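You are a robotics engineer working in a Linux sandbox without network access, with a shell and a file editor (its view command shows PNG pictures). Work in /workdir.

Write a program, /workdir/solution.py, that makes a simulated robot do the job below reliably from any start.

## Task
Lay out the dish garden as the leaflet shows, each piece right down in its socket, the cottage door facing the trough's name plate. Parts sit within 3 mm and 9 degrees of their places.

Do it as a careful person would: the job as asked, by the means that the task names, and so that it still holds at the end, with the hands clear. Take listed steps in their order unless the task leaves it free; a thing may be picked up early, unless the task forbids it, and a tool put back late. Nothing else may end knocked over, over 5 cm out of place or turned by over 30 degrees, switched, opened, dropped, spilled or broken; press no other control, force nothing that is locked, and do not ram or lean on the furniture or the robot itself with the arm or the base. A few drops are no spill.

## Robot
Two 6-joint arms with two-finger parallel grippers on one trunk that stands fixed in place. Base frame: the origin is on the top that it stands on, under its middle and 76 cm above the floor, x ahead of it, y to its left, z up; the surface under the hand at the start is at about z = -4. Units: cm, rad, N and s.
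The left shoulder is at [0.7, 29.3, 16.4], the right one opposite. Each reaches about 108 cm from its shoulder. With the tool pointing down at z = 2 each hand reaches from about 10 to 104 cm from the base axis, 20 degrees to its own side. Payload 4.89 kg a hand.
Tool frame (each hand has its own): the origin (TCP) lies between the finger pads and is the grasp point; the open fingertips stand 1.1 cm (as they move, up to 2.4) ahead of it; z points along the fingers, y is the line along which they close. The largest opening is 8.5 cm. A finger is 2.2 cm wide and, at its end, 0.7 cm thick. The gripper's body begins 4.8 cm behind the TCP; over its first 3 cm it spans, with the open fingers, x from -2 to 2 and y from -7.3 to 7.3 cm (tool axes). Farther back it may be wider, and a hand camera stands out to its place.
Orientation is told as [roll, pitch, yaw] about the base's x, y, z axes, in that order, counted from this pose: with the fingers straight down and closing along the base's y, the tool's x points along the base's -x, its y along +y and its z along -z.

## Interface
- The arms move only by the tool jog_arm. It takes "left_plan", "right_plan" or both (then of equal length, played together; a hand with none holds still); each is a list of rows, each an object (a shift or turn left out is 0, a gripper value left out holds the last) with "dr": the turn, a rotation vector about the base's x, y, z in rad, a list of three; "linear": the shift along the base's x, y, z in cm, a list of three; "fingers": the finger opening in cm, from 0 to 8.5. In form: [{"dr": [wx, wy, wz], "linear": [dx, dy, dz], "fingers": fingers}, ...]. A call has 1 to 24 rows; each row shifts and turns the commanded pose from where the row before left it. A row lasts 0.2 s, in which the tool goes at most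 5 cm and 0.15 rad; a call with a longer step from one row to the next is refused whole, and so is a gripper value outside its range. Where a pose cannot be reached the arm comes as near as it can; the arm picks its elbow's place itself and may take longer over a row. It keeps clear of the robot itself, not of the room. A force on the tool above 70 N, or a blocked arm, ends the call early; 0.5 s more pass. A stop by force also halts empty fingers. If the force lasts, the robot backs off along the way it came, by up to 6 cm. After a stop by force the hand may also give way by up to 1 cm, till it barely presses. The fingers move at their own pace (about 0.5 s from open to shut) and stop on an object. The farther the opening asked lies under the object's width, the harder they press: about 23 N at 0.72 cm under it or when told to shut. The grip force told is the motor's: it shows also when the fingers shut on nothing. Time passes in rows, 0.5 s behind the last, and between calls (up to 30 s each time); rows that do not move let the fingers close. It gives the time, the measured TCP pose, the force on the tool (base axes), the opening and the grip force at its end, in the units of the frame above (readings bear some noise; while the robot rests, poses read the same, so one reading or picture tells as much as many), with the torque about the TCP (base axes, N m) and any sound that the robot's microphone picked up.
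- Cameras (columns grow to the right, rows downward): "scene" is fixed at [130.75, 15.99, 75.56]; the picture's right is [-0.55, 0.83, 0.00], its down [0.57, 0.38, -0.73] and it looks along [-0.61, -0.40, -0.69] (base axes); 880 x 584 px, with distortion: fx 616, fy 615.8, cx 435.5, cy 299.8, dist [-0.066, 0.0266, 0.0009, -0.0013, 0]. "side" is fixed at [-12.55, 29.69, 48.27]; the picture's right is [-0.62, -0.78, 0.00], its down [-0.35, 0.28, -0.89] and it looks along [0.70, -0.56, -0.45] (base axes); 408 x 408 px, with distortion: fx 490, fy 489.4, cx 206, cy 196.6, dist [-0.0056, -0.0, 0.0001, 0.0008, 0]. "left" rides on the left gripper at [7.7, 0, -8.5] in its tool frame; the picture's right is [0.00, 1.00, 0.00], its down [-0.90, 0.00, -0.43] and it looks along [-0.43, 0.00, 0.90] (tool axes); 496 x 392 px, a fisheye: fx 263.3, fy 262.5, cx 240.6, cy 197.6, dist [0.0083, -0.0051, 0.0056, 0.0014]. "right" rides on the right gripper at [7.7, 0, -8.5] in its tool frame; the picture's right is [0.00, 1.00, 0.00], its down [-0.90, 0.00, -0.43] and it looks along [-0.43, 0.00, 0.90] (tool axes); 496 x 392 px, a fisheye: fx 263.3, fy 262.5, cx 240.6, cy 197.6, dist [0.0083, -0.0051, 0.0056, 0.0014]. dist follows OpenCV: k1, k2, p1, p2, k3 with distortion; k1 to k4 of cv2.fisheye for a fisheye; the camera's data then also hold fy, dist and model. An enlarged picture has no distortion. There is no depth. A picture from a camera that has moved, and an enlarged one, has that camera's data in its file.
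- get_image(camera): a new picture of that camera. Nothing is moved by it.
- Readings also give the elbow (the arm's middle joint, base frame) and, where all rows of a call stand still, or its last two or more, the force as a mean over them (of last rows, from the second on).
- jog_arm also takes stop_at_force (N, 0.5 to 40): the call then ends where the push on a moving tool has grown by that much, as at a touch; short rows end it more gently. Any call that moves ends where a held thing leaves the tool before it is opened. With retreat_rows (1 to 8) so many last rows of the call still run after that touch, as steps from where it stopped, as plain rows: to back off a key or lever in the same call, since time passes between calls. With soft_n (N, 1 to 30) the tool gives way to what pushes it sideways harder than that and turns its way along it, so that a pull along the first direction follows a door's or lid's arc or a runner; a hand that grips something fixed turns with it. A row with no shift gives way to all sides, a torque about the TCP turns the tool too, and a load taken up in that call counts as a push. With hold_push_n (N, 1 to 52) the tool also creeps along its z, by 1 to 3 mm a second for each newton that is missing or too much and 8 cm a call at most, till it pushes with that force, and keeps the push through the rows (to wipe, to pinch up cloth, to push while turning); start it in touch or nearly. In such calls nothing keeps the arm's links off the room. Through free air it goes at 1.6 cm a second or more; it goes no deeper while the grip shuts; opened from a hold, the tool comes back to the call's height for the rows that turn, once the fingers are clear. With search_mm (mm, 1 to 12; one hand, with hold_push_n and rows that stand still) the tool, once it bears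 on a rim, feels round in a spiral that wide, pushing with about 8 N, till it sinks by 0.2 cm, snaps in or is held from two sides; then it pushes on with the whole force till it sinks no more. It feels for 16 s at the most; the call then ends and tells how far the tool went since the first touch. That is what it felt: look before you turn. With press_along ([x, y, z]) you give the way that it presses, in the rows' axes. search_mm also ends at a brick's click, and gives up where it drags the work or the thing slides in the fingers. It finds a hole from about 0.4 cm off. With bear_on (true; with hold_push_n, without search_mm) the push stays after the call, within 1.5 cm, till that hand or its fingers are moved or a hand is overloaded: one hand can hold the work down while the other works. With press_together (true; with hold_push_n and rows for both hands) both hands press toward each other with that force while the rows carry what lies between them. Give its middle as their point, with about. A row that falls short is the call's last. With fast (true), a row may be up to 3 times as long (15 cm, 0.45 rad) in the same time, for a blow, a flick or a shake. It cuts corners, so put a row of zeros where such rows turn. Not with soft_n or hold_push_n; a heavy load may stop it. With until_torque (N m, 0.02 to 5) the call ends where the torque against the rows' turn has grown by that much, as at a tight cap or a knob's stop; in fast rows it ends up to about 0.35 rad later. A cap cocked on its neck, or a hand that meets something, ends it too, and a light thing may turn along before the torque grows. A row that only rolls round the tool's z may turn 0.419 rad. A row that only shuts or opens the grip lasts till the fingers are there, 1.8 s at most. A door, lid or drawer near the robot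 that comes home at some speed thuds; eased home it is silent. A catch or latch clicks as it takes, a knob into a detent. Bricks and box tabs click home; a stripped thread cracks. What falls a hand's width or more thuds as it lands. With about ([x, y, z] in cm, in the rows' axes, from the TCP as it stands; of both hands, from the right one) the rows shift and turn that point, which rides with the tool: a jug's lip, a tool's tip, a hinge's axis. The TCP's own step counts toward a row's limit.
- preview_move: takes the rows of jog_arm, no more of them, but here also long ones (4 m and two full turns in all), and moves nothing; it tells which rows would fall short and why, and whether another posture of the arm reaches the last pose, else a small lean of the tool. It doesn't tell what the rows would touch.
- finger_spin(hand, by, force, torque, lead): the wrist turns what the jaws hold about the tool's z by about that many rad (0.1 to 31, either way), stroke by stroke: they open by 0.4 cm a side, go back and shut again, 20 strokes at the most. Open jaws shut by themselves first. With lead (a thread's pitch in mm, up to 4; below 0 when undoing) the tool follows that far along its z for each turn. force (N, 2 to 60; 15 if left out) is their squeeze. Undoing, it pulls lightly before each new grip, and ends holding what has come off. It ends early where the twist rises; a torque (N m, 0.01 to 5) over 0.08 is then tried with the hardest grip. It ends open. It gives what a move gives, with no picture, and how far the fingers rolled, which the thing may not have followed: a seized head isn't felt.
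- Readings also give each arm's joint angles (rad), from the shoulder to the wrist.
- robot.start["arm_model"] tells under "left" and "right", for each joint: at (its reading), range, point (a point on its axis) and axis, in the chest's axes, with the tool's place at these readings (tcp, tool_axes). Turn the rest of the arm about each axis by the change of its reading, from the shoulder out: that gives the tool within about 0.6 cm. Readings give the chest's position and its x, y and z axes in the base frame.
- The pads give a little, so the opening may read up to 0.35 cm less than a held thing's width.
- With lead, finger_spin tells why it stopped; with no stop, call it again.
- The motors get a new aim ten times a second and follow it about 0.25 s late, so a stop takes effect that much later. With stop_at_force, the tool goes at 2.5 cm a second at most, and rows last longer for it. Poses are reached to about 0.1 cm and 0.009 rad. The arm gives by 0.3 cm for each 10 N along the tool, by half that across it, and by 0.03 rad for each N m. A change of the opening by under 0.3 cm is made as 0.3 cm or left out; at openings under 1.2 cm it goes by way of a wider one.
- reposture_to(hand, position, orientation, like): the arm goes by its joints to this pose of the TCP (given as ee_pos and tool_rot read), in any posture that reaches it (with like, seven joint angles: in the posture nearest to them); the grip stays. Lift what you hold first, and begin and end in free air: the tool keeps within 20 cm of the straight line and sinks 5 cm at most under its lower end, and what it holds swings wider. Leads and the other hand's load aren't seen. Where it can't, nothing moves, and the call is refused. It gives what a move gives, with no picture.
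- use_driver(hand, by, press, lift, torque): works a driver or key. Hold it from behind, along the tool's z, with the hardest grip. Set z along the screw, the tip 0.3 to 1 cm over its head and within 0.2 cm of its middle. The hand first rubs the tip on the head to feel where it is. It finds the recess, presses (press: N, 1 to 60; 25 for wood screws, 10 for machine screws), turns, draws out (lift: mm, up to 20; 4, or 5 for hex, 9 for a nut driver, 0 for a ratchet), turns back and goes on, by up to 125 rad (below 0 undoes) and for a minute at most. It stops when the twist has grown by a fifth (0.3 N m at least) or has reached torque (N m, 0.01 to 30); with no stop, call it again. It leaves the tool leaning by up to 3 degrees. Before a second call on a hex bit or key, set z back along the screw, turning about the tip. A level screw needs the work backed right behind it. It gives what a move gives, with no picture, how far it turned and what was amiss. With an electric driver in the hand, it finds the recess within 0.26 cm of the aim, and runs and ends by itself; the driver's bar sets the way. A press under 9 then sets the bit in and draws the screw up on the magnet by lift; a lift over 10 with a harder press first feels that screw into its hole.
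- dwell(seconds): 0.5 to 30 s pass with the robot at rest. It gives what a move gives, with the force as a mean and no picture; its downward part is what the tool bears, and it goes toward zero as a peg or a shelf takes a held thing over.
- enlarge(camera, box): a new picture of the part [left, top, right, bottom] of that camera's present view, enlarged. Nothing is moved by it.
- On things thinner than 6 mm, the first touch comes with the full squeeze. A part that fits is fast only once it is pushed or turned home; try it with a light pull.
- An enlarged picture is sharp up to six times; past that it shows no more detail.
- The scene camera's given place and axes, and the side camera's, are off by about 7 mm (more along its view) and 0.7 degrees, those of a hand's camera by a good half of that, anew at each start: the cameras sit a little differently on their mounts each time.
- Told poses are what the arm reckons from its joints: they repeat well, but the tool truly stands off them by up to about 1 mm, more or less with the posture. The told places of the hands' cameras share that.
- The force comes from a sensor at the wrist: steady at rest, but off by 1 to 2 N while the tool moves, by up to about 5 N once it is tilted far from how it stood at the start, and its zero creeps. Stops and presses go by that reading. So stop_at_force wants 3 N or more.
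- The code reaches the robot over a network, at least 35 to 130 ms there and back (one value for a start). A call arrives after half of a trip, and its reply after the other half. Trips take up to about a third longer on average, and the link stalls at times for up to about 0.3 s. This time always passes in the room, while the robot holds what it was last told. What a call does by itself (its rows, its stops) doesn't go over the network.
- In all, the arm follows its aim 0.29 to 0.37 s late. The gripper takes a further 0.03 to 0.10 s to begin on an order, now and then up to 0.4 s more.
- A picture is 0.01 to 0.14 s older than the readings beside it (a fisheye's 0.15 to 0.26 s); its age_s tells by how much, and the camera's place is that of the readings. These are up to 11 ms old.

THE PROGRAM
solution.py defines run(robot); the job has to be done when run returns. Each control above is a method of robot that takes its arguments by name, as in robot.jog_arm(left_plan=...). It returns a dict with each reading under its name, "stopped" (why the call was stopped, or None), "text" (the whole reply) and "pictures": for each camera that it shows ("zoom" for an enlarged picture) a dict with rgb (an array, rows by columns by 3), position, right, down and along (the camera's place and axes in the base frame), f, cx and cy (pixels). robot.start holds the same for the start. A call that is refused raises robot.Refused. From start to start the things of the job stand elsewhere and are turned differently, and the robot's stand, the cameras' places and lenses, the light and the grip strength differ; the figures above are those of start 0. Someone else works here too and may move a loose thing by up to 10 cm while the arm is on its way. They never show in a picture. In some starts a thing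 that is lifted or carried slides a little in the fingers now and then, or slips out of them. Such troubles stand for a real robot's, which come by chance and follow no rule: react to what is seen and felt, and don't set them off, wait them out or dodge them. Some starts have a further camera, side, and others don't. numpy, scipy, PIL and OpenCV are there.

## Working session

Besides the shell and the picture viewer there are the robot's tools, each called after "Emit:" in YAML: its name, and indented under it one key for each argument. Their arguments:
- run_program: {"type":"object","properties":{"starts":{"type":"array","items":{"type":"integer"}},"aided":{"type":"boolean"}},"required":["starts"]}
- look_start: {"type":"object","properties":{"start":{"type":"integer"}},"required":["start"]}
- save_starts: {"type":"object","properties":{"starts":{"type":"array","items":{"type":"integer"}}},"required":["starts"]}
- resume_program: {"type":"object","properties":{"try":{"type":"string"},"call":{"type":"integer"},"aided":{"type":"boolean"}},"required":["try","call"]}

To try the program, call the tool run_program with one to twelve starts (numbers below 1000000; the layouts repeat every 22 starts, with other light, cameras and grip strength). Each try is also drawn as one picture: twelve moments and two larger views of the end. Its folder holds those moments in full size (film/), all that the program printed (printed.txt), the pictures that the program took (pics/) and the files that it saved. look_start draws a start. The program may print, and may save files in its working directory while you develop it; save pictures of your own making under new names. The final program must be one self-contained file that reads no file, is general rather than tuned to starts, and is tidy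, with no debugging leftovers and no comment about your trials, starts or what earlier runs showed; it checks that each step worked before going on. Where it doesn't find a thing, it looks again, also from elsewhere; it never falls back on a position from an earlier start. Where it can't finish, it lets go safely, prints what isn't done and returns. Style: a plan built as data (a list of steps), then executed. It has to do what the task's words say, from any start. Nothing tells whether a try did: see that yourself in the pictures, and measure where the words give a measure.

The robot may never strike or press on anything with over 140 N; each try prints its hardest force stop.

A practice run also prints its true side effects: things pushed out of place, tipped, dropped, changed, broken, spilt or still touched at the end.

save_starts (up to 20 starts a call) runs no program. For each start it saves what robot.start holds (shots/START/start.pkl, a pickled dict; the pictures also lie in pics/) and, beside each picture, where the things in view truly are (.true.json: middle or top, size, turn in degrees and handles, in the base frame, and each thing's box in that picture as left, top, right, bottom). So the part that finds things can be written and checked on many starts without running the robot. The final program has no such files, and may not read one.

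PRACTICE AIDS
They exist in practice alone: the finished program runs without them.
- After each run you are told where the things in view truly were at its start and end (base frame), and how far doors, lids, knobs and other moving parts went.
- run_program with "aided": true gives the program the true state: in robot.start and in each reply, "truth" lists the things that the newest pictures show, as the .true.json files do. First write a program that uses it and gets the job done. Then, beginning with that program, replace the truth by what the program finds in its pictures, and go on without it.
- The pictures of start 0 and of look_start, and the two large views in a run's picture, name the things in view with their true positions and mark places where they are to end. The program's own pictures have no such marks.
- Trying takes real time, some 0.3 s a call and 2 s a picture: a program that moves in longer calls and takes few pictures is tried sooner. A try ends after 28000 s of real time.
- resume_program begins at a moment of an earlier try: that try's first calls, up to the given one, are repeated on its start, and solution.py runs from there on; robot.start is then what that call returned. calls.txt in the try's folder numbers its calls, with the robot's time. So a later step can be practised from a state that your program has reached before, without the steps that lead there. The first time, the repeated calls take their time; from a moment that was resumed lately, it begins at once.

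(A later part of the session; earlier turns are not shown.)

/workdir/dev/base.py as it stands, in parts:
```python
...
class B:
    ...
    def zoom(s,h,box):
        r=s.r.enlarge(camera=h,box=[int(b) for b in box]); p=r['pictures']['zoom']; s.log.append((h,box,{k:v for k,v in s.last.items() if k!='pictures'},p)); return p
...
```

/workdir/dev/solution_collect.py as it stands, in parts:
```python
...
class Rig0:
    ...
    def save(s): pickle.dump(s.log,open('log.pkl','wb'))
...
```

```bash
cd /workdir; cat src/g_kit.py src/l_plan.py
```

```text
# ---------------------------------------------------------------- the kit

def peg(paint, radius, length, chamfer, at=(0, 0)):
    return lathe(paint, [(radius - chamfer, 0), (radius, 1.6 * chamfer), (radius, length)], at, 16)


def plug_parts(paint, crown):
    return [lathe("soil", [(0.96, 0), (1.2, 0.5)]), lathe(paint, [(1.2, 0.5), (1.2, 2.86)]),
            lathe("leaves", [(0.95, 2.86), *crown], sides=10)]


def toadstool_parts(paint):
    return [peg("stem", 0.35, 1.15, 0.1), lathe("stem", [(0.55, 1.15), (0.45, 2.6)], sides=16),
            lathe(paint, [(1.15, 2.6), (1.25, 3.1), (1.15, 3.5), (0.88, 3.87), (0.45, 4.12), (0.1, 4.19)])]


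PARTS = {
    "echeveria": plug_parts("teal", [(1.3, 3.4), (1.2, 4.2), (0.4, 5.0)]),
    "nerve plant": plug_parts("pink", [(1.5, 3.3), (1.4, 4.3), (0.6, 4.8)]),
    "fern": plug_parts("lime", [(1.3, 3.8), (1.2, 5.0), (0.6, 5.5)]),
    "cottage": [
        stack("stone", [(2.05, 1.55, 0), (2.3, 1.8, 0.3), (2.3, 1.8, 1.05)]),
        stack("plaster", [(2.3, 1.8, 1.05), (2.3, 1.8, 4.2)]),
        stack("recess", [(1.46, 0.96, 4.1), (1.46, 0.96, 4.205)]),
        cuboid("blue", (0.5, 1.6), (1.7, 1.82), (1.07, 3.23)),
        cuboid("amber", (-1.72, -0.31), (1.7, 1.82), (2.0, 3.23))],
    "cottage roof": [
        stack("timber", [(1.25, 0.75, 0), (1.4, 0.9, 0.2), (1.4, 0.9, 0.7)]),
        stack("brick", [(2.7, 2.2, 0.7), (2.7, 2.2, 1.5), (2.7, 0, 3.3)]),
        stack("flue", [(0.55, 0.55, 2.75), (0.55, 0.55, 2.856), (0.55, 0, 3.306)], (-1.2, 0))],
    "chimney": [
        stack("stone", [(0.38, 0.38, 0), (0.5, 0.5, 0.2), (0.5, 0.5, 2.0)]),
        stack("stone", [(0.7, 0.7, 2.0), (0.7, 0.7, 3.4)]),
        lathe("clay", [(0.4, 3.4), (0.4, 3.5)], sides=12)],
    "beehive": [
        peg("soil", 0.5, 1.17, 0.15),
        lathe("straw", [(1.3, 1.17), (1.25, 1.96), (1.09, 2.76), (0.81, 3.46), (0.37, 4.1)])],
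    "bridge": [
        peg("soil", 0.3, 1.7, 0.09, (-2.4, 0)), peg("soil", 0.3, 1.7, 0.09, (2.4, 0)),
        *arch("deck", 3.1, (-0.97, 0.97), (1.4, 1.9), 0.8),
        *arch("rail", 3.1, (0.97, 1.21), (1.4, 3.0), 0.8), *arch("rail", 3.1, (-1.21, -0.97), (1.4, 3.0), 0.8)],
    "well": [
        stack("stone", [(1.1, 1.1, 0), (1.3, 1.3, 0.25), (1.3, 1.3, 0.9)]), lathe("stone", [(1.29, 0.9), (1.29, 2.4)]),
        lathe("water", [(0.9, 2.3), (0.9, 2.405)], sides=16),
        *[stack("timber", [(0.19, 0.19, 2.4), (0.19, 0.19, 4.0)], (x, 0)) for x in (-1.03, 1.03)],
        stack("timber", [(1.5, 1.3, 4.0), (1.5, 1.3, 4.1), (1.5, 0, 5.3)])],
    "yellow toadstool": toadstool_parts("yellow"),
    "red toadstool": toadstool_parts("red"),
    "fence": [
        *[lathe("white", [(0.3, 0), (0.3, 4.0)], (x, 0), 16) for x in (-2, 2)],
        *[stack("white", [(0.25, 0.22, 1.52), (0.25, 0.22, 3.74)], (x, 0)) for x in (-1.2, -0.4, 0.4, 1.2)],
        *[stack("white", [(2, 0.12, z - 0.17), (2, 0.12, z + 0.17)]) for z in (2.0, 3.1)]],
    "lantern post": [
        peg("stone", 0.5, 1.2, 0.16), lathe("stone", [(1.2, 1.2), (1.2, 1.73), (0.6, 2.12)]),
        lathe("stone", [(0.6, 2.12), (0.6, 3.6)], sides=16),
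        lathe("stone", [(0.35, 3.6), (0.35, 4.1), (0.24, 4.3)], sides=16)],
    "firebox": [
        lathe("stone", [(1.15, 0), (1.15, 1.8)]), lathe("panes", [(1.16, 0.46), (1.16, 1.4)]),
        lathe("stone", [(0.35, 1.8), (0.35, 2.2), (0.24, 2.4)], sides=16),
        lathe("bore", [(0.43, -0.005), (0.43, 0.1)], sides=16)],
    "lantern roof": [
        lathe("slate", [(1.7, 0), (1.7, 0.8), (0.48, 1.62)]), lathe("slate", [(0.48, 1.62), (0.3, 2.2)], sides=16),
        lathe("bore", [(0.43, -0.005), (0.43, 0.1)], sides=16)],
}


# Two faces by which a piece can be pinched: the yaw of the closing line from the piece's y, the width
# between them, their half length and heights, and the opening that passes all that is above them.
Pinch = namedtuple("Pinch", "yaw width half zs span")
PLUG_PINCHES = [Pinch(0, 2.4, 0, (0.5, 2.86), 4.5)]
CAP_PINCHES = [Pinch(0, 2.5, 0, (2.8, 3.3), 3.5)]
PINCHES = {
    "echeveria": PLUG_PINCHES, "nerve plant": PLUG_PINCHES, "fern": PLUG_PINCHES,
    "cottage": [Pinch(yaw, 3.6, 2.3, (0.3, 4.2), 4.7) for yaw in (0, 180)]
    + [Pinch(yaw, 4.6, 1.8, (0.3, 4.2), 5.7) for yaw in (90, 270)],
    "cottage roof": [Pinch(yaw, 4.4, 2.7, (0.7, 1.5), 5.5) for yaw in (0, 180)]
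    + [Pinch(yaw, 5.4, 1.3, (0.7, 2.3), 6.5) for yaw in (90, 270)],
    "chimney": [Pinch(0, 1.4, 0.7, (2.0, 3.4), 2.5)],
    "beehive": [Pinch(0, 2.6, 0, (1.17, 1.96), 3.6)],
    "bridge": [Pinch(0, 2.42, 1.5, (2.2, 3.6), 3.5), Pinch(90, 6.2, 1.1, (1.4, 3.0), 7.3)],
    "well": [Pinch(0, 2.6, 0, (0.9, 4.1), 3.7), Pinch(90, 3.0, 0.6, (4.0, 4.7), 4.1)],
    "yellow toadstool": CAP_PINCHES, "red toadstool": CAP_PINCHES,
    "fence": [Pinch(0, 0.44, 1.4, (1.5, 3.7), 2.0)] + [Pinch(90, 4.6, 0, zs, 5.6) for zs in ((0, 4.0), (3.2, 3.6))],
    "lantern post": [Pinch(0, 1.2, 0, (2.12, 3.6), 2.3), Pinch(0, 2.4, 0, (1.2, 1.73), 3.4)],
    "firebox": [Pinch(0, 2.3, 0, (0, 1.8), 3.3)],
    "lantern roof": [Pinch(0, 3.4, 0, (0, 0.8), 4.4)],
}
PAD_HALF, PAD_LENGTH = 1.1, 3.75
Holds = namedtuple("Holds", "pinch tools costs")


def holds_of(body, pinch, step=10):
    """Tool poses, in the piece's frame, in which the pads take that pinch, each with a cost.

    A hold costs more where it is infirm, and where the hand's camera would look along the piece and miss a tilt.
    """
    tip, middle = fingertip(pinch.width), np.array([0, 0, np.mean(pinch.zs)])
    axes = spin(np.outer(np.arange(180, -180, -step) * DEG, Y)) @ TOOL_DOWN
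    on_pad = np.array([[x, 0, tip - bite] for x in (-0.6, 0, 0.6) for bite in (-0.4, 0, 0.25, 0.55, 0.9, 1.4)]
                      + [[x, 0, tip - 0.2] for x in (-0.9, 0.9)])
    tools = (pose(middle, axes)[:, None] @ pose(-on_pad)).reshape(-1, 4, 4)
    face = np.array([[x, 0, z] for x in np.linspace(-pinch.half, pinch.half, 15) for z in np.linspace(*pinch.zs, 15)])
    x, _, z = np.moveaxis(carry(inv(tools), face), -1, 0)
    inside = np.clip(np.minimum(PAD_HALF - np.abs(x), PAD_LENGTH / 2 - np.abs(z - tip + PAD_LENGTH / 2)), 0, 0.6)
    cover, deepest = inside.sum(1) + 1e-9, inside.max(1)
    costs = (1 - cover / cover.max() + 0.4 * np.abs(inside @ face[:, 0]) / cover
             + np.interp(deepest, (0.2, 0.3, 0.6), (2.2, 0.6, 0))
             + np.interp(angle_between(carry(tools, CAMERA_IN_TOOL[:3, 3]) - middle, Z) / DEG, (12, 24), (0.8, 0)))
    tools = pose(rotation=spin(pinch.yaw * DEG * Z)) @ tools
    balls = np.vstack([hand_balls(pinch.width + 0.15)] + [
        chain([x, y, tip + 0.2, 0], [x, y, tip - PAD_LENGTH, 0], 9)
        for x in np.linspace(-1.3, 1.3, 7) for y in np.array([-1, 1]) * (pinch.width / 2 + 0.09)])
    tools, costs = tools[deepest > 0.19], costs[deepest > 0.19]
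    free = np.array([np.all(body.distance(carry(tool, balls[:, :3])) > balls[:, 3]) for tool in tools])
    return Holds(pinch, tools[free], costs[free])


def bulk_of(corners):
    """An upright drum or block round these corners, whichever is smaller."""
    low, high = corners.min(0), corners.max(0)
    middle = (low + high)[:2] / 2
    radius = np.linalg.norm(corners[:, :2] - middle, axis=1).max()
    if np.pi * radius ** 2 < np.prod((high - low)[:2]):
        return drum(radius, (low[2], high[2]), middle)
    return block(*zip(low, high))


class Kind:
    """A sort of piece: its shape, how often it repeats round its upright axis (0: round), and its telltale paint."""

    def __init__(self, name, repeats, mark):
        self.name, self.repeats, self.mark = name, repeats, PAINT_NAMES.index(mark)
        parts = PARTS[name]
        self.shape = Shape(parts, self.mark)
        self.body = Shape([part for part in parts if part.paint != "leaves"])
        self.leafy = len(self.body.parts) < len(parts)
        self.bulk = [bulk_of(part.corners) for part in parts] if len(parts) < 7 else [bulk_of(self.shape.corners)]
        self.same = pose(rotation=spin(np.outer(np.linspace(0, 2 * np.pi, repeats or 24, endpoint=False), Z)))

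    @cached_property
    def holds(self):
        return [holds_of(self.body, pinch) for pinch in PINCHES[self.name]]

    @cached_property
    def rests(self):
        """The directions, in its own frame, that can point up while the piece rests on level ground."""
        ups = []
        for shape in (self.body, self.shape):
            planes = ConvexHull(shape.corners).equations
            feet = self.body.middle - (planes[:, :3] @ self.body.middle + planes[:, 3])[:, None] * planes[:, :3]
            ups.append(-planes[(feet @ planes[:, :3].T + planes[:, 3]).max(1) < 0.05, :3])
        return np.vstack(ups)

    def yaws(self, step):
        return np.arange(0, 360 / self.repeats, step) * DEG if self.repeats else np.zeros(1)

    def upright(self):
        return spin(np.outer(self.yaws(15), Z))

    def look_alikes(self):
        """Turns about its middle after which the piece may look much the same."""
        turns = [np.pi * X] + [np.pi / 2 * Z, np.pi * Y] * (self.repeats in (1, 2))
        return [pose(self.shape.middle, spin(turn)) @ pose(-self.shape.middle) for turn in turns]

    def tumbled(self):
        """Rotations that cover all the ways in which the piece can lie."""
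        leans = [spin(heading * Z) @ spin(tilt * DEG * Y) for tilt in (25, 50, 70, 90, 110, 135, 160, 180)
                 for heading in np.linspace(0, 2 * np.pi, int(1.5 + 15 * np.sin(tilt * DEG)), endpoint=False)]
        return (np.array(leans)[:, None] @ spin(np.outer(self.yaws(30), Z))).reshape(-1, 3, 3)


class Lump:
    """Stands in for a piece that is to be pinched just anyhow, between level jaws."""

    def __init__(self, width, height, span, step):
        self.shape = self.body = Shape([lathe("wood", [(width / 2, 0), (width / 2, height)])])
        self.same = pose(rotation=spin(np.outer(np.arange(0, 360, 15) * DEG, Z)))
        self.holds = [holds_of(self.body, Pinch(0, width, 0, (0.35 * height, 0.55 * height), span), step)]


KINDS = {kind.name: kind for kind in (
    Kind("echeveria", 0, "teal"), Kind("nerve plant", 0, "pink"), Kind("fern", 0, "lime"),
    Kind("cottage", 1, "plaster"), Kind("cottage roof", 1, "brick"), Kind("chimney", 4, "stone"),
    Kind("beehive", 0, "straw"), Kind("bridge", 2, "rail"), Kind("well", 2, "stone"),
    Kind("yellow toadstool", 0, "yellow"), Kind("red toadstool", 0, "red"), Kind("fence", 2, "white"),
    Kind("lantern post", 0, "stone"), Kind("firebox", 0, "stone"), Kind("lantern roof", 0, "slate"),
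)}
# ---------------------------------------------------------------- the leaflet

# The leaflet's steps, in its order. A step seats a piece on the trough or on another piece: where its foot comes
# to be, in the frame of what it goes on, and how deep it goes in. No piece is turned against the trough, whose y
# points to the name plate, as the cottage's y does to its door.
Step = namedtuple("Step", "piece on foot depth")
LEAFLET = [
    Step("echeveria", "trough", (-10.8, -5.6, -0.6), 1.2),
    Step("nerve plant", "trough", (-6.0, -5.5, -0.6), 1.2),
    Step("fern", "trough", (2.0, -5.5, -0.6), 1.2),
    Step("cottage", "trough", (8.7, -4.5, -0.2), 0.8),
    Step("cottage roof", "cottage", (0, 0, 3.5), 0.7),
    Step("chimney", "cottage roof", (-1.2, 0, 1.7), 1.6),
    Step("beehive", "trough", (-10.6, 0, -0.6), 1.2),
    Step("bridge", "trough", (-2.8, 1.2, -0.6), 1.2),
    Step("well", "trough", (4.7, 1.7, -0.2), 0.8),
    Step("yellow toadstool", "trough", (-5.6, 6.2, -0.6), 1.2),
    Step("red toadstool", "trough", (11.0, 1.4, -0.6), 1.2),
    Step("fence", "trough", (3.8, 6.6, -0.6), 1.2),
    Step("fence", "trough", (10.0, 6.6, -0.6), 1.2),
    Step("lantern post", "trough", (-10.1, 5.8, -0.6), 1.2),
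    Step("firebox", "lantern post", (0, 0, 3.6), 0.7),
    Step("lantern roof", "firebox", (0, 0, 1.8), 0.6),
]
```

```bash
cd /workdir; cat src/m_scout.py src/k_rig.py
```

```text
# ---------------------------------------------------------------- getting about and looking round

# Sights are (azimuth, elevation) in degrees, from the thing looked at to the camera.
TROUGH_SIGHTS = {"left": [(150, 80), (90, 50), (180, 50), (30, 60)], "right": [(150, 45), (90, 55), (0, 70), (180, 80)]}
SURVEY_SIGHTS = [(120, 55), (200, 55)]
STUDY_SIGHTS = [(0, 70), (50, 35), (-50, 35), (120, 40), (-120, 40), (180, 55)]
SURVEY_SPOTS = [(-46, -19), (-52, -3), (-48, 15), (-30, -9), (-28, 14), (-8, 17), (0, -3), (12, 17), (26, 10), (26, -7),
                (19, -19), (-45, 32), (-20, 32), (5, 32), (25, 32), (-46, -31), (22, -31)]


class Scout:
    """Moves the arms, one at a time, and keeps track of the trough and the pieces."""

    def __init__(self, robot):
        self.rig = Rig(robot)
        self.space = self.rig.space
        self.pieces = [Piece(KINDS[step.piece], step) for step in LEAFLET]
        self.side, self.held = "left", None

    def others(self, but=None):
        return [piece for piece in self.pieces if piece.frame is not None and piece not in (but, self.held)]

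    def mind_pieces(self):
        self.space.tall = tall_solids(self.others())

    def go(self, posture, opening=None, effort=400):
        """Takes the working arm round all obstacles to a posture."""
        self.mind_pieces()
        path = self.space.route(self.side, posture, effort)
        if not path:
            raise Setback(f"the {self.side} arm found no way")
        self.rig.follow(self.side, path, opening)

    def rest(self):
        self.go(RESTS[self.side])

    def use(self, side):
        """Makes this the working arm; the other one goes to rest."""
        if side != self.side:
            self.rest()
            self.side = side

    def unfold(self):
        """Brings the right elbow forward under the wall bracket."""
        lift = self.space.postures["right"][1]
        for first in np.argsort(np.abs(ELBOW_GATE[:, 1] - lift)) if lift < -0.08 else ():
            if path := self.space.route("right", ELBOW_GATE[first], effort=30):
                return self.rig.follow("right", path + list(ELBOW_GATE[first + 1:]))

    def look(self, name, spot, radius):
        """A list with a camera's view of a spot; empty where the spot is out of its sight."""
        view = self.rig.look(name, around(spot, radius))
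        return [view] if view else []

    def look_from(self, spot, radius, sight, distance, sides=None):
        """A list with a hand camera's view of a spot from about that sight; empty where no arm gets there."""
        self.mind_pieces()
        for side in sides or (self.side, mate_of(self.side)):
            for posture in islice(viewing_postures(self.space, side, spot, direction(*sight), distance), 3):
                with suppress(Setback):
                    self.use(side)
                    self.go(posture, effort=100)
                    return self.look(side, spot, radius)
        return []

    def look_round(self, spot, radius, count, skip=0):
        """Close views of a spot from several sides, turned away from the leaflet."""
        x, y, _ = spot - carry(self.space.room, FURNITURE["leaflet stand"].frame[:3, 3])
        sights = [(np.arctan2(y, x) / DEG + azimuth, elevation) for azimuth, elevation in STUDY_SIGHTS[skip:]]
        return list(islice((view for sight in sights for view in self.look_from(spot, radius, sight, 22)), count))

    def look_across(self, spot, radius, axis, views):
        """A view across an axis through a spot, which tells one end from the other, unless these views have one."""
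        def slant(way):
            return abs(unit(way) @ axis)

        if min(slant(view.eye[:3, 3] - spot) for view in views) < 0.3:
            return []
        sights = sorted(((azimuth, 25) for azimuth in range(0, 360, 45)), key=lambda sight: slant(direction(*sight)))
        return next(filter(None, (self.look_from(spot, radius, sight, 22) for sight in sights[:4])), [])

    def look_over_table(self):
        """Enlarged scene views that together cover the table."""
        tiles = [[[x + a, y, z] for a in (-18, 18) for y in (-26, 22) for z in (-4, 3)] for x in (-45, -17, 14)]
        return [view for tile in tiles if (view := self.rig.look("scene", carry(self.space.room, tile)))]

    def unhidden(self, views, piece):
        """The views, minding that the other pieces may hide this one."""
        return [view.behind(in_the_way(self.others(piece))) for view in views]

    def sight_trough(self):
        """The trough's rough pose, by the first camera that shows it well; the left arm may have to make way."""
        for enough in (0.65, 0.5):
            for name in sorted(self.rig.cameras, key=lambda name: name != "scene"):
                score, trough = find_trough(replace(self.rig.look(name), blockers=[]))
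                note("sight trough", name, float(score), trough[:3, 3])  #DBG
                if score > enough:
                    return trough
            self.rest()
        raise Setback("the trough is nowhere in sight")

    def find_the_trough(self):
        """Finds the trough, by it the furniture, and by its rings how the cameras sit."""
        self.space.room[:] = self.space.trough[:] = trough = self.sight_trough()
        self.space.fixtures, views = FURNITURE, []
        for side in ("left", "right"):
            self.use(side)
            if side == "right":
                self.unfold()
            for sight in TROUGH_SIGHTS[side]:
                views += self.look_from(trough[:3, 3], 16, sight, 32, [side])
            self.rest()
            if side == "left":
                views += self.look("scene", trough[:3, 3], 18)
            self.space.room[:] = self.space.trough[:] = trough = calibrate(trough, views)
            note("trough", trough[:3, 3], yaw_of(trough), len(views), [c.mount[:3, 3] for c in self.rig.cameras.values()])  #DBG

    def watch_trough(self):
        """Sees whether the trough has slid, with all that it and its board bear; gives the views of it."""
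        before = self.space.trough.copy()
        views = self.look("scene", before[:3, 3], 17)
        for view in views:
            now = track_trough(before, view.behind(in_the_way(self.pieces)))
            if now is not None and np.dot(apart(before, now), (1, TROUGH_X[1])) > 0.15:
                note("SLID", (now - before)[:3, 3], yaw_of(now) - yaw_of(before))  #DBG
                for piece in self.others():
                    if ground_under(before, piece.middle) > TABLE_Z:
                        piece.frame = now @ inv(before) @ piece.frame
                self.space.trough[:] = now
        return views

    def lookouts(self, last_seen):
        """Yields new views of the table, each time with older ones that may help; first round the spot last seen."""
        spots = list(carry(self.space.room, [[*spot, TABLE_Z + 2] for spot in SURVEY_SPOTS]))
        if last_seen is not None:
            spots.sort(key=lambda spot: np.linalg.norm(spot - last_seen))
            yield self.look_from(last_seen, 14, (120, 70), 32), self.look("scene", last_seen, 14)
        for sight in SURVEY_SIGHTS:
            self.rest()
            self.watch_trough()
            wide = self.look_over_table()
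            yield wide, []
            for spot in spots:
                yield self.look_from(spot, 14, sight, 32), wide

    def find(self, wanted):
        """Looks round till the places of these pieces are known, or there is nowhere left to look."""
        for new, older in self.lookouts(wanted[0].last_seen):
            discover(self.pieces, new, older, self.space)
            while unsure := [piece for piece in self.others() if piece.quality < SURE and not piece.studied]:
                self.study(unsure[0])
                if unsure[0].frame is None:
                    discover(self.pieces, new, older, self.space)
            if all(piece.frame is not None for piece in wanted):
                return

    def find_the_pieces(self):
        self.find(self.pieces)

    def study(self, piece):
        """Looks at a piece from several sides, to tell how it lies; forgets its place if it isn't there."""
        spot, radius = piece.middle, piece.kind.shape.radius + 3.5
        views = self.look_round(spot, radius, 2) + self.look("scene", spot, radius)
        search = views and Search(piece.kind, self.unhidden(views, piece), spot, 2.6, self.space)
        finding = best_of([search.standing(), search.tumbled(), search.around(piece.frame)] if search else [])
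        if finding.quality > POSSIBLE and not finding.standing:
            spot = carry(finding.frame, piece.kind.shape.middle)
            if profile := self.look_across(spot, radius, finding.frame[:3, 2], views):
                views += profile
                search = Search(piece.kind, self.unhidden(views, piece), spot, 1.6, self.space)
                finding = best_of([search.standing(), search.tumbled(6), search.around(finding.frame)])
        note("study", piece, finding, views=self.unhidden(views, piece))  #DBG
        if finding.quality > LIKELY:
            piece.found(finding, studied=True)
        else:
            piece.rejected.append((spot, finding))
            piece.lost(spot)
            discover(self.pieces, views, [], self.space)

    def locate(self, piece):
        """Makes sure that a piece's pose is known well enough to choose a hold; tells whether it is."""
        for _ in range(5):
            if piece.frame is None:
                self.find([piece])
            if piece.frame is None:
                likeliest = best_of(finding for _, finding in piece.rejected)
                if likeliest.quality < POSSIBLE:
                    return False
                piece.rejected.clear()
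                piece.found(likeliest, studied=True)
            if piece.standing or piece.studied:
                return True
            self.study(piece)
        return False

    def confirm(self, piece):
        """Measures a piece anew from the hand that is about to take it; tells whether it is still as it seemed.

        A poor view doesn't count against a piece that was doubted once and then studied again at the same spot.
        """
        shape = piece.kind.shape
        views = [view for name in (self.side, "scene") for view in self.look(name, piece.middle, shape.radius + 2)]
        views = self.unhidden(views, piece)
        if not views:
            return piece.studied
        if piece.studied:
            prior = (standing_on(piece.frame[2, 3], piece.frame) if piece.standing
                     else near(piece.frame, 0.2, 0.04, about=shape.middle))
            fit = refine(shape, piece.frame, views, prior, (0.35, 0.2, 0.12))
            finding = Finding(quality(shape, fit, views), fit.frame, piece.standing)
            good = finding.quality > max(0.7 * piece.quality, POSSIBLE)
        else:
            finding = Search(piece.kind, views, piece.middle, 1.4, self.space).upright_or_leaning()
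            good = finding.standing and finding.quality > 0.68
        note("confirm", piece, finding, good, views=views)  #DBG
        doubted, piece.doubted = piece.doubted, piece.middle if piece.studied and not good else None
        if good:
            piece.frame = finding.frame
        elif not piece.studied or doubted is None or np.linalg.norm(doubted - piece.middle) > 0.5:
            piece.standing = piece.studied = False
            return False
        return True
# ---------------------------------------------------------------- moving and looking

ROW_SHIFT, ROW_TURN, CALL_ROWS = 4.6, 0.135, 24
STILL = {"linear": [0, 0, 0]}


def steps_between(tools):
    """For each step from one pose to the next, the share of a row's limits that it takes."""
    turns = turn_of(tools[1:, :3, :3] @ np.swapaxes(tools[:-1, :3, :3], 1, 2))
    shifts = np.diff(tools[:, :3, 3], axis=0)
    return np.maximum(np.linalg.norm(shifts, axis=1) / ROW_SHIFT, np.linalg.norm(turns, axis=1) / ROW_TURN)


class Rig:
    """The robot's controls, in terms of poses, joint paths and views."""

    def __init__(self, robot):
        self.robot, self.space = robot, Space()
        self.cameras = {name: Camera(name) for name in robot.start["pictures"]}
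        self.take(robot.start)

    def take(self, reading):
        self.reading = reading
        for side in SIDES:
            self.space.postures[side] = np.delete(reading[side + "_joint angles"], 2)

    def tool(self, side):
        axes = Rotation.from_euler("xyz", self.reading[side + "_tool_rot"]).as_matrix()
        return pose(self.reading[side + "_ee_pos"], axes @ TOOL_DOWN)

    def opening(self, side):
        return self.reading[side + "_opening"]

    def jog(self, side, rows, **options):
        """Plays rows; tells whether they ran to their end."""
        try:
            self.take(self.robot.jog_arm(**{side + "_plan": rows}, **options))
        except self.robot.Refused as refusal:
            raise Setback(f"a move was refused: {refusal}") from None
        if any("out of reach" in key for key in self.reading):
            raise Setback("a pose was out of reach")
        if "left the tool" in (self.reading["stopped"] or ""):
            raise Setback("it slipped out of the fingers")
        return not self.reading["stopped"]

    def play(self, side, tools, opening=None, **options):
        """Goes through these poses, a row each, and settles; tells whether it got to the end."""
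        tools = np.concatenate([tools, tools[-1:]])
        for first in range(0, len(tools), CALL_ROWS):
            batch = [self.tool(side), *tools[first:first + CALL_ROWS]]
            rows = [{"linear": (b[:3, 3] - a[:3, 3]).tolist(), "dr": turn_of(b[:3, :3] @ a[:3, :3].T).tolist()}
                    for a, b in zip(batch, batch[1:])]
            if opening is not None:
                rows[0]["fingers"] = float(opening)
            if not self.jog(side, rows, **options):
                return False
        return True

    def line(self, side, goal, pace):
        start = self.tool(side)
        distance, angle = apart(start, goal)
        count = int(max(distance / pace, angle / min(ROW_TURN, pace / 12))) + 1
        return between(start, goal, np.arange(1, count + 1) / count)

    def glide(self, side, goal, pace=2.0):
        """Goes straight to a pose, by `pace` cm a row."""
        if not self.play(side, self.line(side, goal, pace)):
            raise Setback(self.reading["stopped"])

    def feel(self, side, goal, pace, force):
        """Goes straight toward a pose, till the tool is pushed by that force; tells whether it got there."""
        return self.play(side, self.line(side, goal, pace), stop_at_force=force)

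    def grip(self, side, opening):
        self.jog(side, [{"fingers": float(np.clip(opening, 0, WIDEST))}, STILL])

    def follow(self, side, path, opening=None):
        """Follows a joint path, more slowly with a load and where there is little room."""
        tools = []
        for a, b in zip(path, path[1:]):
            q = np.linspace(a, b, 2 + int(joint_distance(a, b) / 0.5))
            pace = np.clip(0.4 + self.space.travel_room(side, q[1:]) / 4, 0.4, 0.6 if side == self.space.loaded else 1)
            rows = np.r_[0, np.cumsum(steps_between(tool_at(side, q)) / pace)]
            shares = np.interp(np.linspace(0, rows[-1], 2 + int(rows[-1]))[1:], rows, np.linspace(0, 1, len(q)))
            tools += list(tool_at(side, a + np.r_[shares, 1][:, None] * (b - a)))
        if not self.play(side, np.array(tools[:-1]), opening):
            raise Setback(self.reading["stopped"])

    def raw_pixels(self, name, points):
        """Where points lie in a camera's own, distorted picture."""
        lens = self.robot.start["pictures"][name]
        told = self.tool(name) @ CAMERA_IN_TOOL if name in SIDES else View.of(self.cameras[name], lens).told
        local = carry(inv(told @ self.cameras[name].mount), points)
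        angle = angle_between(local, Z)[..., None]
        square = np.tan(np.minimum(angle, 1.0)) ** 2
        k1, k2 = lens["dist"][:2]
        out = angle if name in SIDES else np.sqrt(square) * (1 + k1 * square + k2 * square ** 2)
        return unit(local[..., :2]) * out * lens["f"] + [lens["cx"], lens["cy"]]

    def look(self, name, points=None):
        """An enlarged view of these points, or of all that the camera sees; None where they are out of its sight."""
        size = np.array(self.robot.start["pictures"][name]["rgb"].shape[1::-1])
        low, high = np.zeros(2), size - 1
        if points is not None:
            pixels = self.raw_pixels(name, points)
            middle, half = (pixels.max(0) + pixels.min(0)) / 2, np.maximum(np.ptp(pixels, axis=0), size.max() / 6) / 2
            low, high = np.maximum(middle - half, low), np.minimum(middle + half, high)
            if np.any(high - low < np.minimum(half, size / 2)):
                return None
        picture = self.robot.enlarge(camera=name, box=[int(edge) for edge in (*low, *high)])["pictures"]["zoom"]
        blockers = [(TRAY_SHAPE, self.space.trough)] + [(screen, self.space.room) for screen in SCREENS]
        for side in SIDES:
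            blockers += arm_blockers(side, self.space.postures[side], self.tool(side), self.opening(side), side == name)
        return View.of(self.cameras[name], picture, blockers)
```

```bash
cd /workdir; python - <<'E'
from PIL import Image
import glob
fs=sorted(glob.glob('runs/031_start303/film/*.png'))
print(Image.open(fs[0]).size)
ims=[Image.open(f) for f in fs[4:]]
W,H=ims[0].size
box=(int(W*.12),int(H*.1),int(W*.7),int(H*.92))
ims=[i.crop(box) for i in ims]
w,h=ims[0].size
S=Image.new('RGB',(4*w,2*h))
for k,i in enumerate(ims): S.paste(i,((k%4)*w,(k//4)*h))
S.save('v/a.png'); print(S.size)
E
ls runs/031_start303/pics | grep png | tr '\n' ' ' | cut -c1-3000
```

```text
(640, 400)
(1488, 656)
000_left.png 000_right.png 000_scene.png 000_side.png 001_zoom.png 005_zoom.png 007_zoom.png 010_zoom.png 012_zoom.png 016_zoom.png 024_zoom.png 026_zoom.png 029_zoom.png 031_zoom.png 036_zoom.png 037_zoom.png 038_zoom.png 039_zoom.png 042_zoom.png 045_zoom.png 046_zoom.png 050_zoom.png 052_zoom.png 053_zoom.png 056_zoom.png 058_zoom.png 059_zoom.png 062_zoom.png 064_zoom.png 065_zoom.png 070_zoom.png 071_zoom.png 081_zoom.png 083_zoom.png 084_zoom.png 091_zoom.png 092_zoom.png 097_zoom.png 098_zoom.png 109_zoom.png 111_zoom.png 112_zoom.png 119_zoom.png 120_zoom.png 124_zoom.png 125_zoom.png 135_zoom.png 137_zoom.png 138_zoom.png 145_zoom.png 146_zoom.png 152_zoom.png 153_zoom.png 162_zoom.png 165_zoom.png 166_zoom.png 175_zoom.png 177_zoom.png 178_zoom.png 182_zoom.png 183_zoom.png 192_zoom.png 194_zoom.png 195_zoom.png 201_zoom.png 202_zoom.png 206_zoom.png 207_zoom.png 213_zoom.png 215_zoom.png 216_zoom.png 219_zoom.png 222_zoom.png 223_zoom.png 233_zoom.png 234_zoom.png 237_zoom.png 238_zoom.png 248_zoom.png 249_zoom.png 257_zoom.png 258_zoom.png 267_zoom.png 269_zoom.png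 270_zoom.png 276_zoom.png 277_zoom.png 279_zoom.png 281_zoom.png 286_zoom.png 287_zoom.png 296_zoom.png 298_zoom.png 299_zoom.png 306_zoom.png 307_zoom.png 311_zoom.png 312_zoom.png 322_zoom.png 324_zoom.png 325_zoom.png 332_zoom.png 333_zoom.png 339_zoom.png 340_zoom.png 349_zoom.png 351_zoom.png 352_zoom.png 359_zoom.png 360_zoom.png 362_zoom.png 365_zoom.png 366_zoom.png 369_zoom.png 370_zoom.png 381_zoom.png 382_zoom.png 384_zoom.png 386_zoom.png 387_zoom.png 391_zoom.png 395_zoom.png 396_zoom.png 406_zoom.png 408_zoom.png 409_zoom.png 415_zoom.png 416_zoom.png 418_zoom.png 419_zoom.png 427_zoom.png 429_zoom.png 430_zoom.png 437_zoom.png 438_zoom.png 440_zoom.png 441_zoom.png 449_zoom.png 451_zoom.png 452_zoom.png 458_zoom.png 459_zoom.png 462_zoom.png 463_zoom.png 471_zoom.png 473_zoom.png 474_zoom.png 480_zoom.png 481_zoom.png 483_zoom.png 484_zoom.png 494_zoom.png 496_zoom.png 497_zoom.png 503_zoom.png 504_zoom.png 506_zoom.png 507_zoom.png 516_zoom.png 518_zoom.png 519_zoom.png 525_zoom.png 526_zoom.png 528_zoom.png 529_zoom.png 537_zoom.png 539_zoom.png 540_zoom.png 546_zoom.png 547_zoom.png 549_zoom.png 551_zoom.png 552_zoom.png 556_zoom.png 557_zoom.png 566_zoom.png 568_zoom.png 569_zoom.png 575_zoom.png 576_zoom.png 578_zoom.png 581_zoom.png 586_zoom.png 587_zoom.png 589_zoom.png 592_zoom.png 594_zoom.png 595_zoom.png 601_zoom.png 604_zoom.png 605_zoom.png 607_zoom.png 610_zoom.png 611_zoom.png 614_zoom.png 616_zoom.png 617_zoom.png 622_zoom.png 627_zoom.png 628_zoom.png 634_zoom.png 636_zoom.png 637_zoom.png 643_zoom.png 648_zoom.png 649_zoom.png 655_zoom.png 657_zoom.png 658_zoom.png 663_zoom.png 669_zoom.png 670_zoom.png 676_zoom.png 678_zoom.png 679_zoom.png 681_zoom.png 683_zoom.png 684_zoom.png 692_zoom.png 694_zoom.png 695_zoom.png 701_zoom.png 702_zoom.png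 706_zoom.png 709_zoom.png 713_zoom.png 
```

View /workdir/v/a.png

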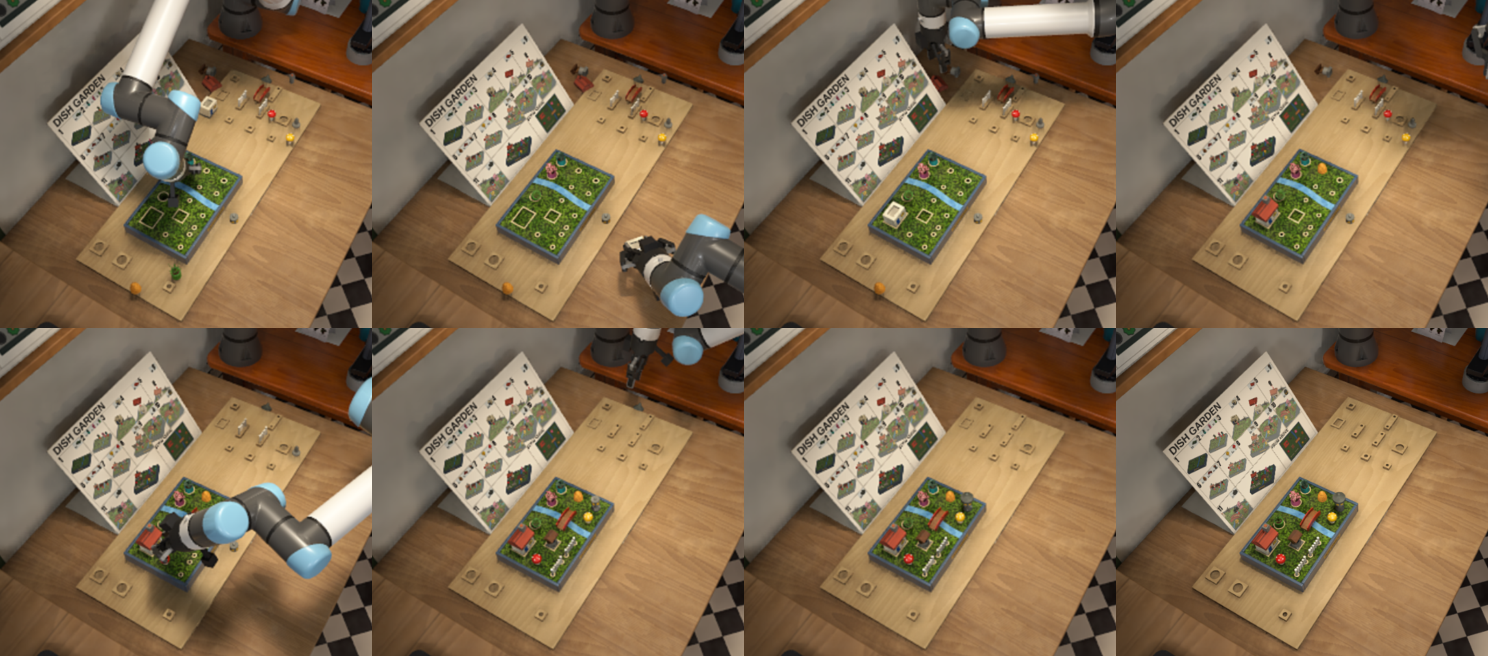

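```bash
cd /workdir; python - <<'E'
from PIL import Image, ImageDraw
import glob
fs=[f for f in sorted(glob.glob('runs/031_start303/pics/*zoom.png')) if int(f.split('/')[-1][:3])>=586]
print(len(fs))
S=Image.new('RGB',(7*280,5*280))
for k,f in enumerate(fs[:35]):
    i=Image.open(f).convert('RGB'); i.thumbnail((280,280)); ImageDraw.Draw(i).text((3,3),f.split('/')[-1][:3],fill='yellow'); S.paste(i,((k%7)*280,(k//7)*280))
S.save('v/a.png')
E
awk '$1>545' runs/031_start303/calls.txt | awk '{printf "%s:%s%s ", $1,$2,substr($4,1,1)}'
```

```text
44
546:1231.2j 547:1235.3j 548:1236.7j 549:1238.4j 550:1242.6j 551:1242.6e 552:1248.2j 553:1249.1j 554:1249.2e 555:1249.2e 556:1254.5j 557:1254.6e 558:1263.7j 559:1265.0j 560:1265.0e 561:1265.1e 562:1267.5j 563:1267.6e 564:1272.8j 565:1272.8e 566:1272.8e 567:1280.4j 568:1281.5j 569:1287.4j 570:1290.8j 571:1290.8e 572:1300.4j 573:1303.7j 574:1309.4j 575:1312.1j 576:1312.2e 577:1312.2e 578:1313.5j 579:1317.6j 580:1319.0j 581:1320.8j 582:1323.1j 583:1323.2e 584:1328.4j 585:1328.4e 586:1328.5e 587:1335.9j 588:1337.0j 589:1343.1j 590:1346.4j 591:1346.5e 592:1355.4j 593:1358.7j 594:1364.3j 595:1366.5j 596:1366.5e 597:1366.6e 598:1368.2j 599:1372.3j 600:1373.7j 601:1375.6j 602:1378.4j 603:1378.4e 604:1383.4j 605:1383.5e 606:1383.5e 607:1390.8j 608:1391.9j 609:1397.9j 610:1401.2j 611:1401.3e 612:1420.8j 613:1423.1j 614:1428.8j 615:1430.7j 616:1430.8e 617:1430.8e 618:1432.5j 619:1436.5j 620:1437.9j 621:1439.6j 622:1442.6j 623:1442.6e 624:1447.2j 625:1447.2e 626:1447.3e 627:1452.8j 628:1452.9e 629:1458.4j 630:1458.4e 631:1458.5e 632:1460.2j 633:1465.1j 634:1466.2j 635:1468.3j 636:1470.0j 637:1472.0j 638:1474.3j 639:1474.4e 640:1478.7j 641:1478.7e 642:1478.8e 643:1481.8j 644:1482.9j 645:1486.7j 646:1488.1j 647:1490.2j 648:1490.3e 649:1490.4e 650:1497.6j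 651:1499.2j 652:1499.2e 653:1504.9j 654:1507.1j 655:1507.1e 656:1512.9j 657:1518.5j 658:1522.8j 659:1522.8e 660:1531.5j 661:1533.2j 
```

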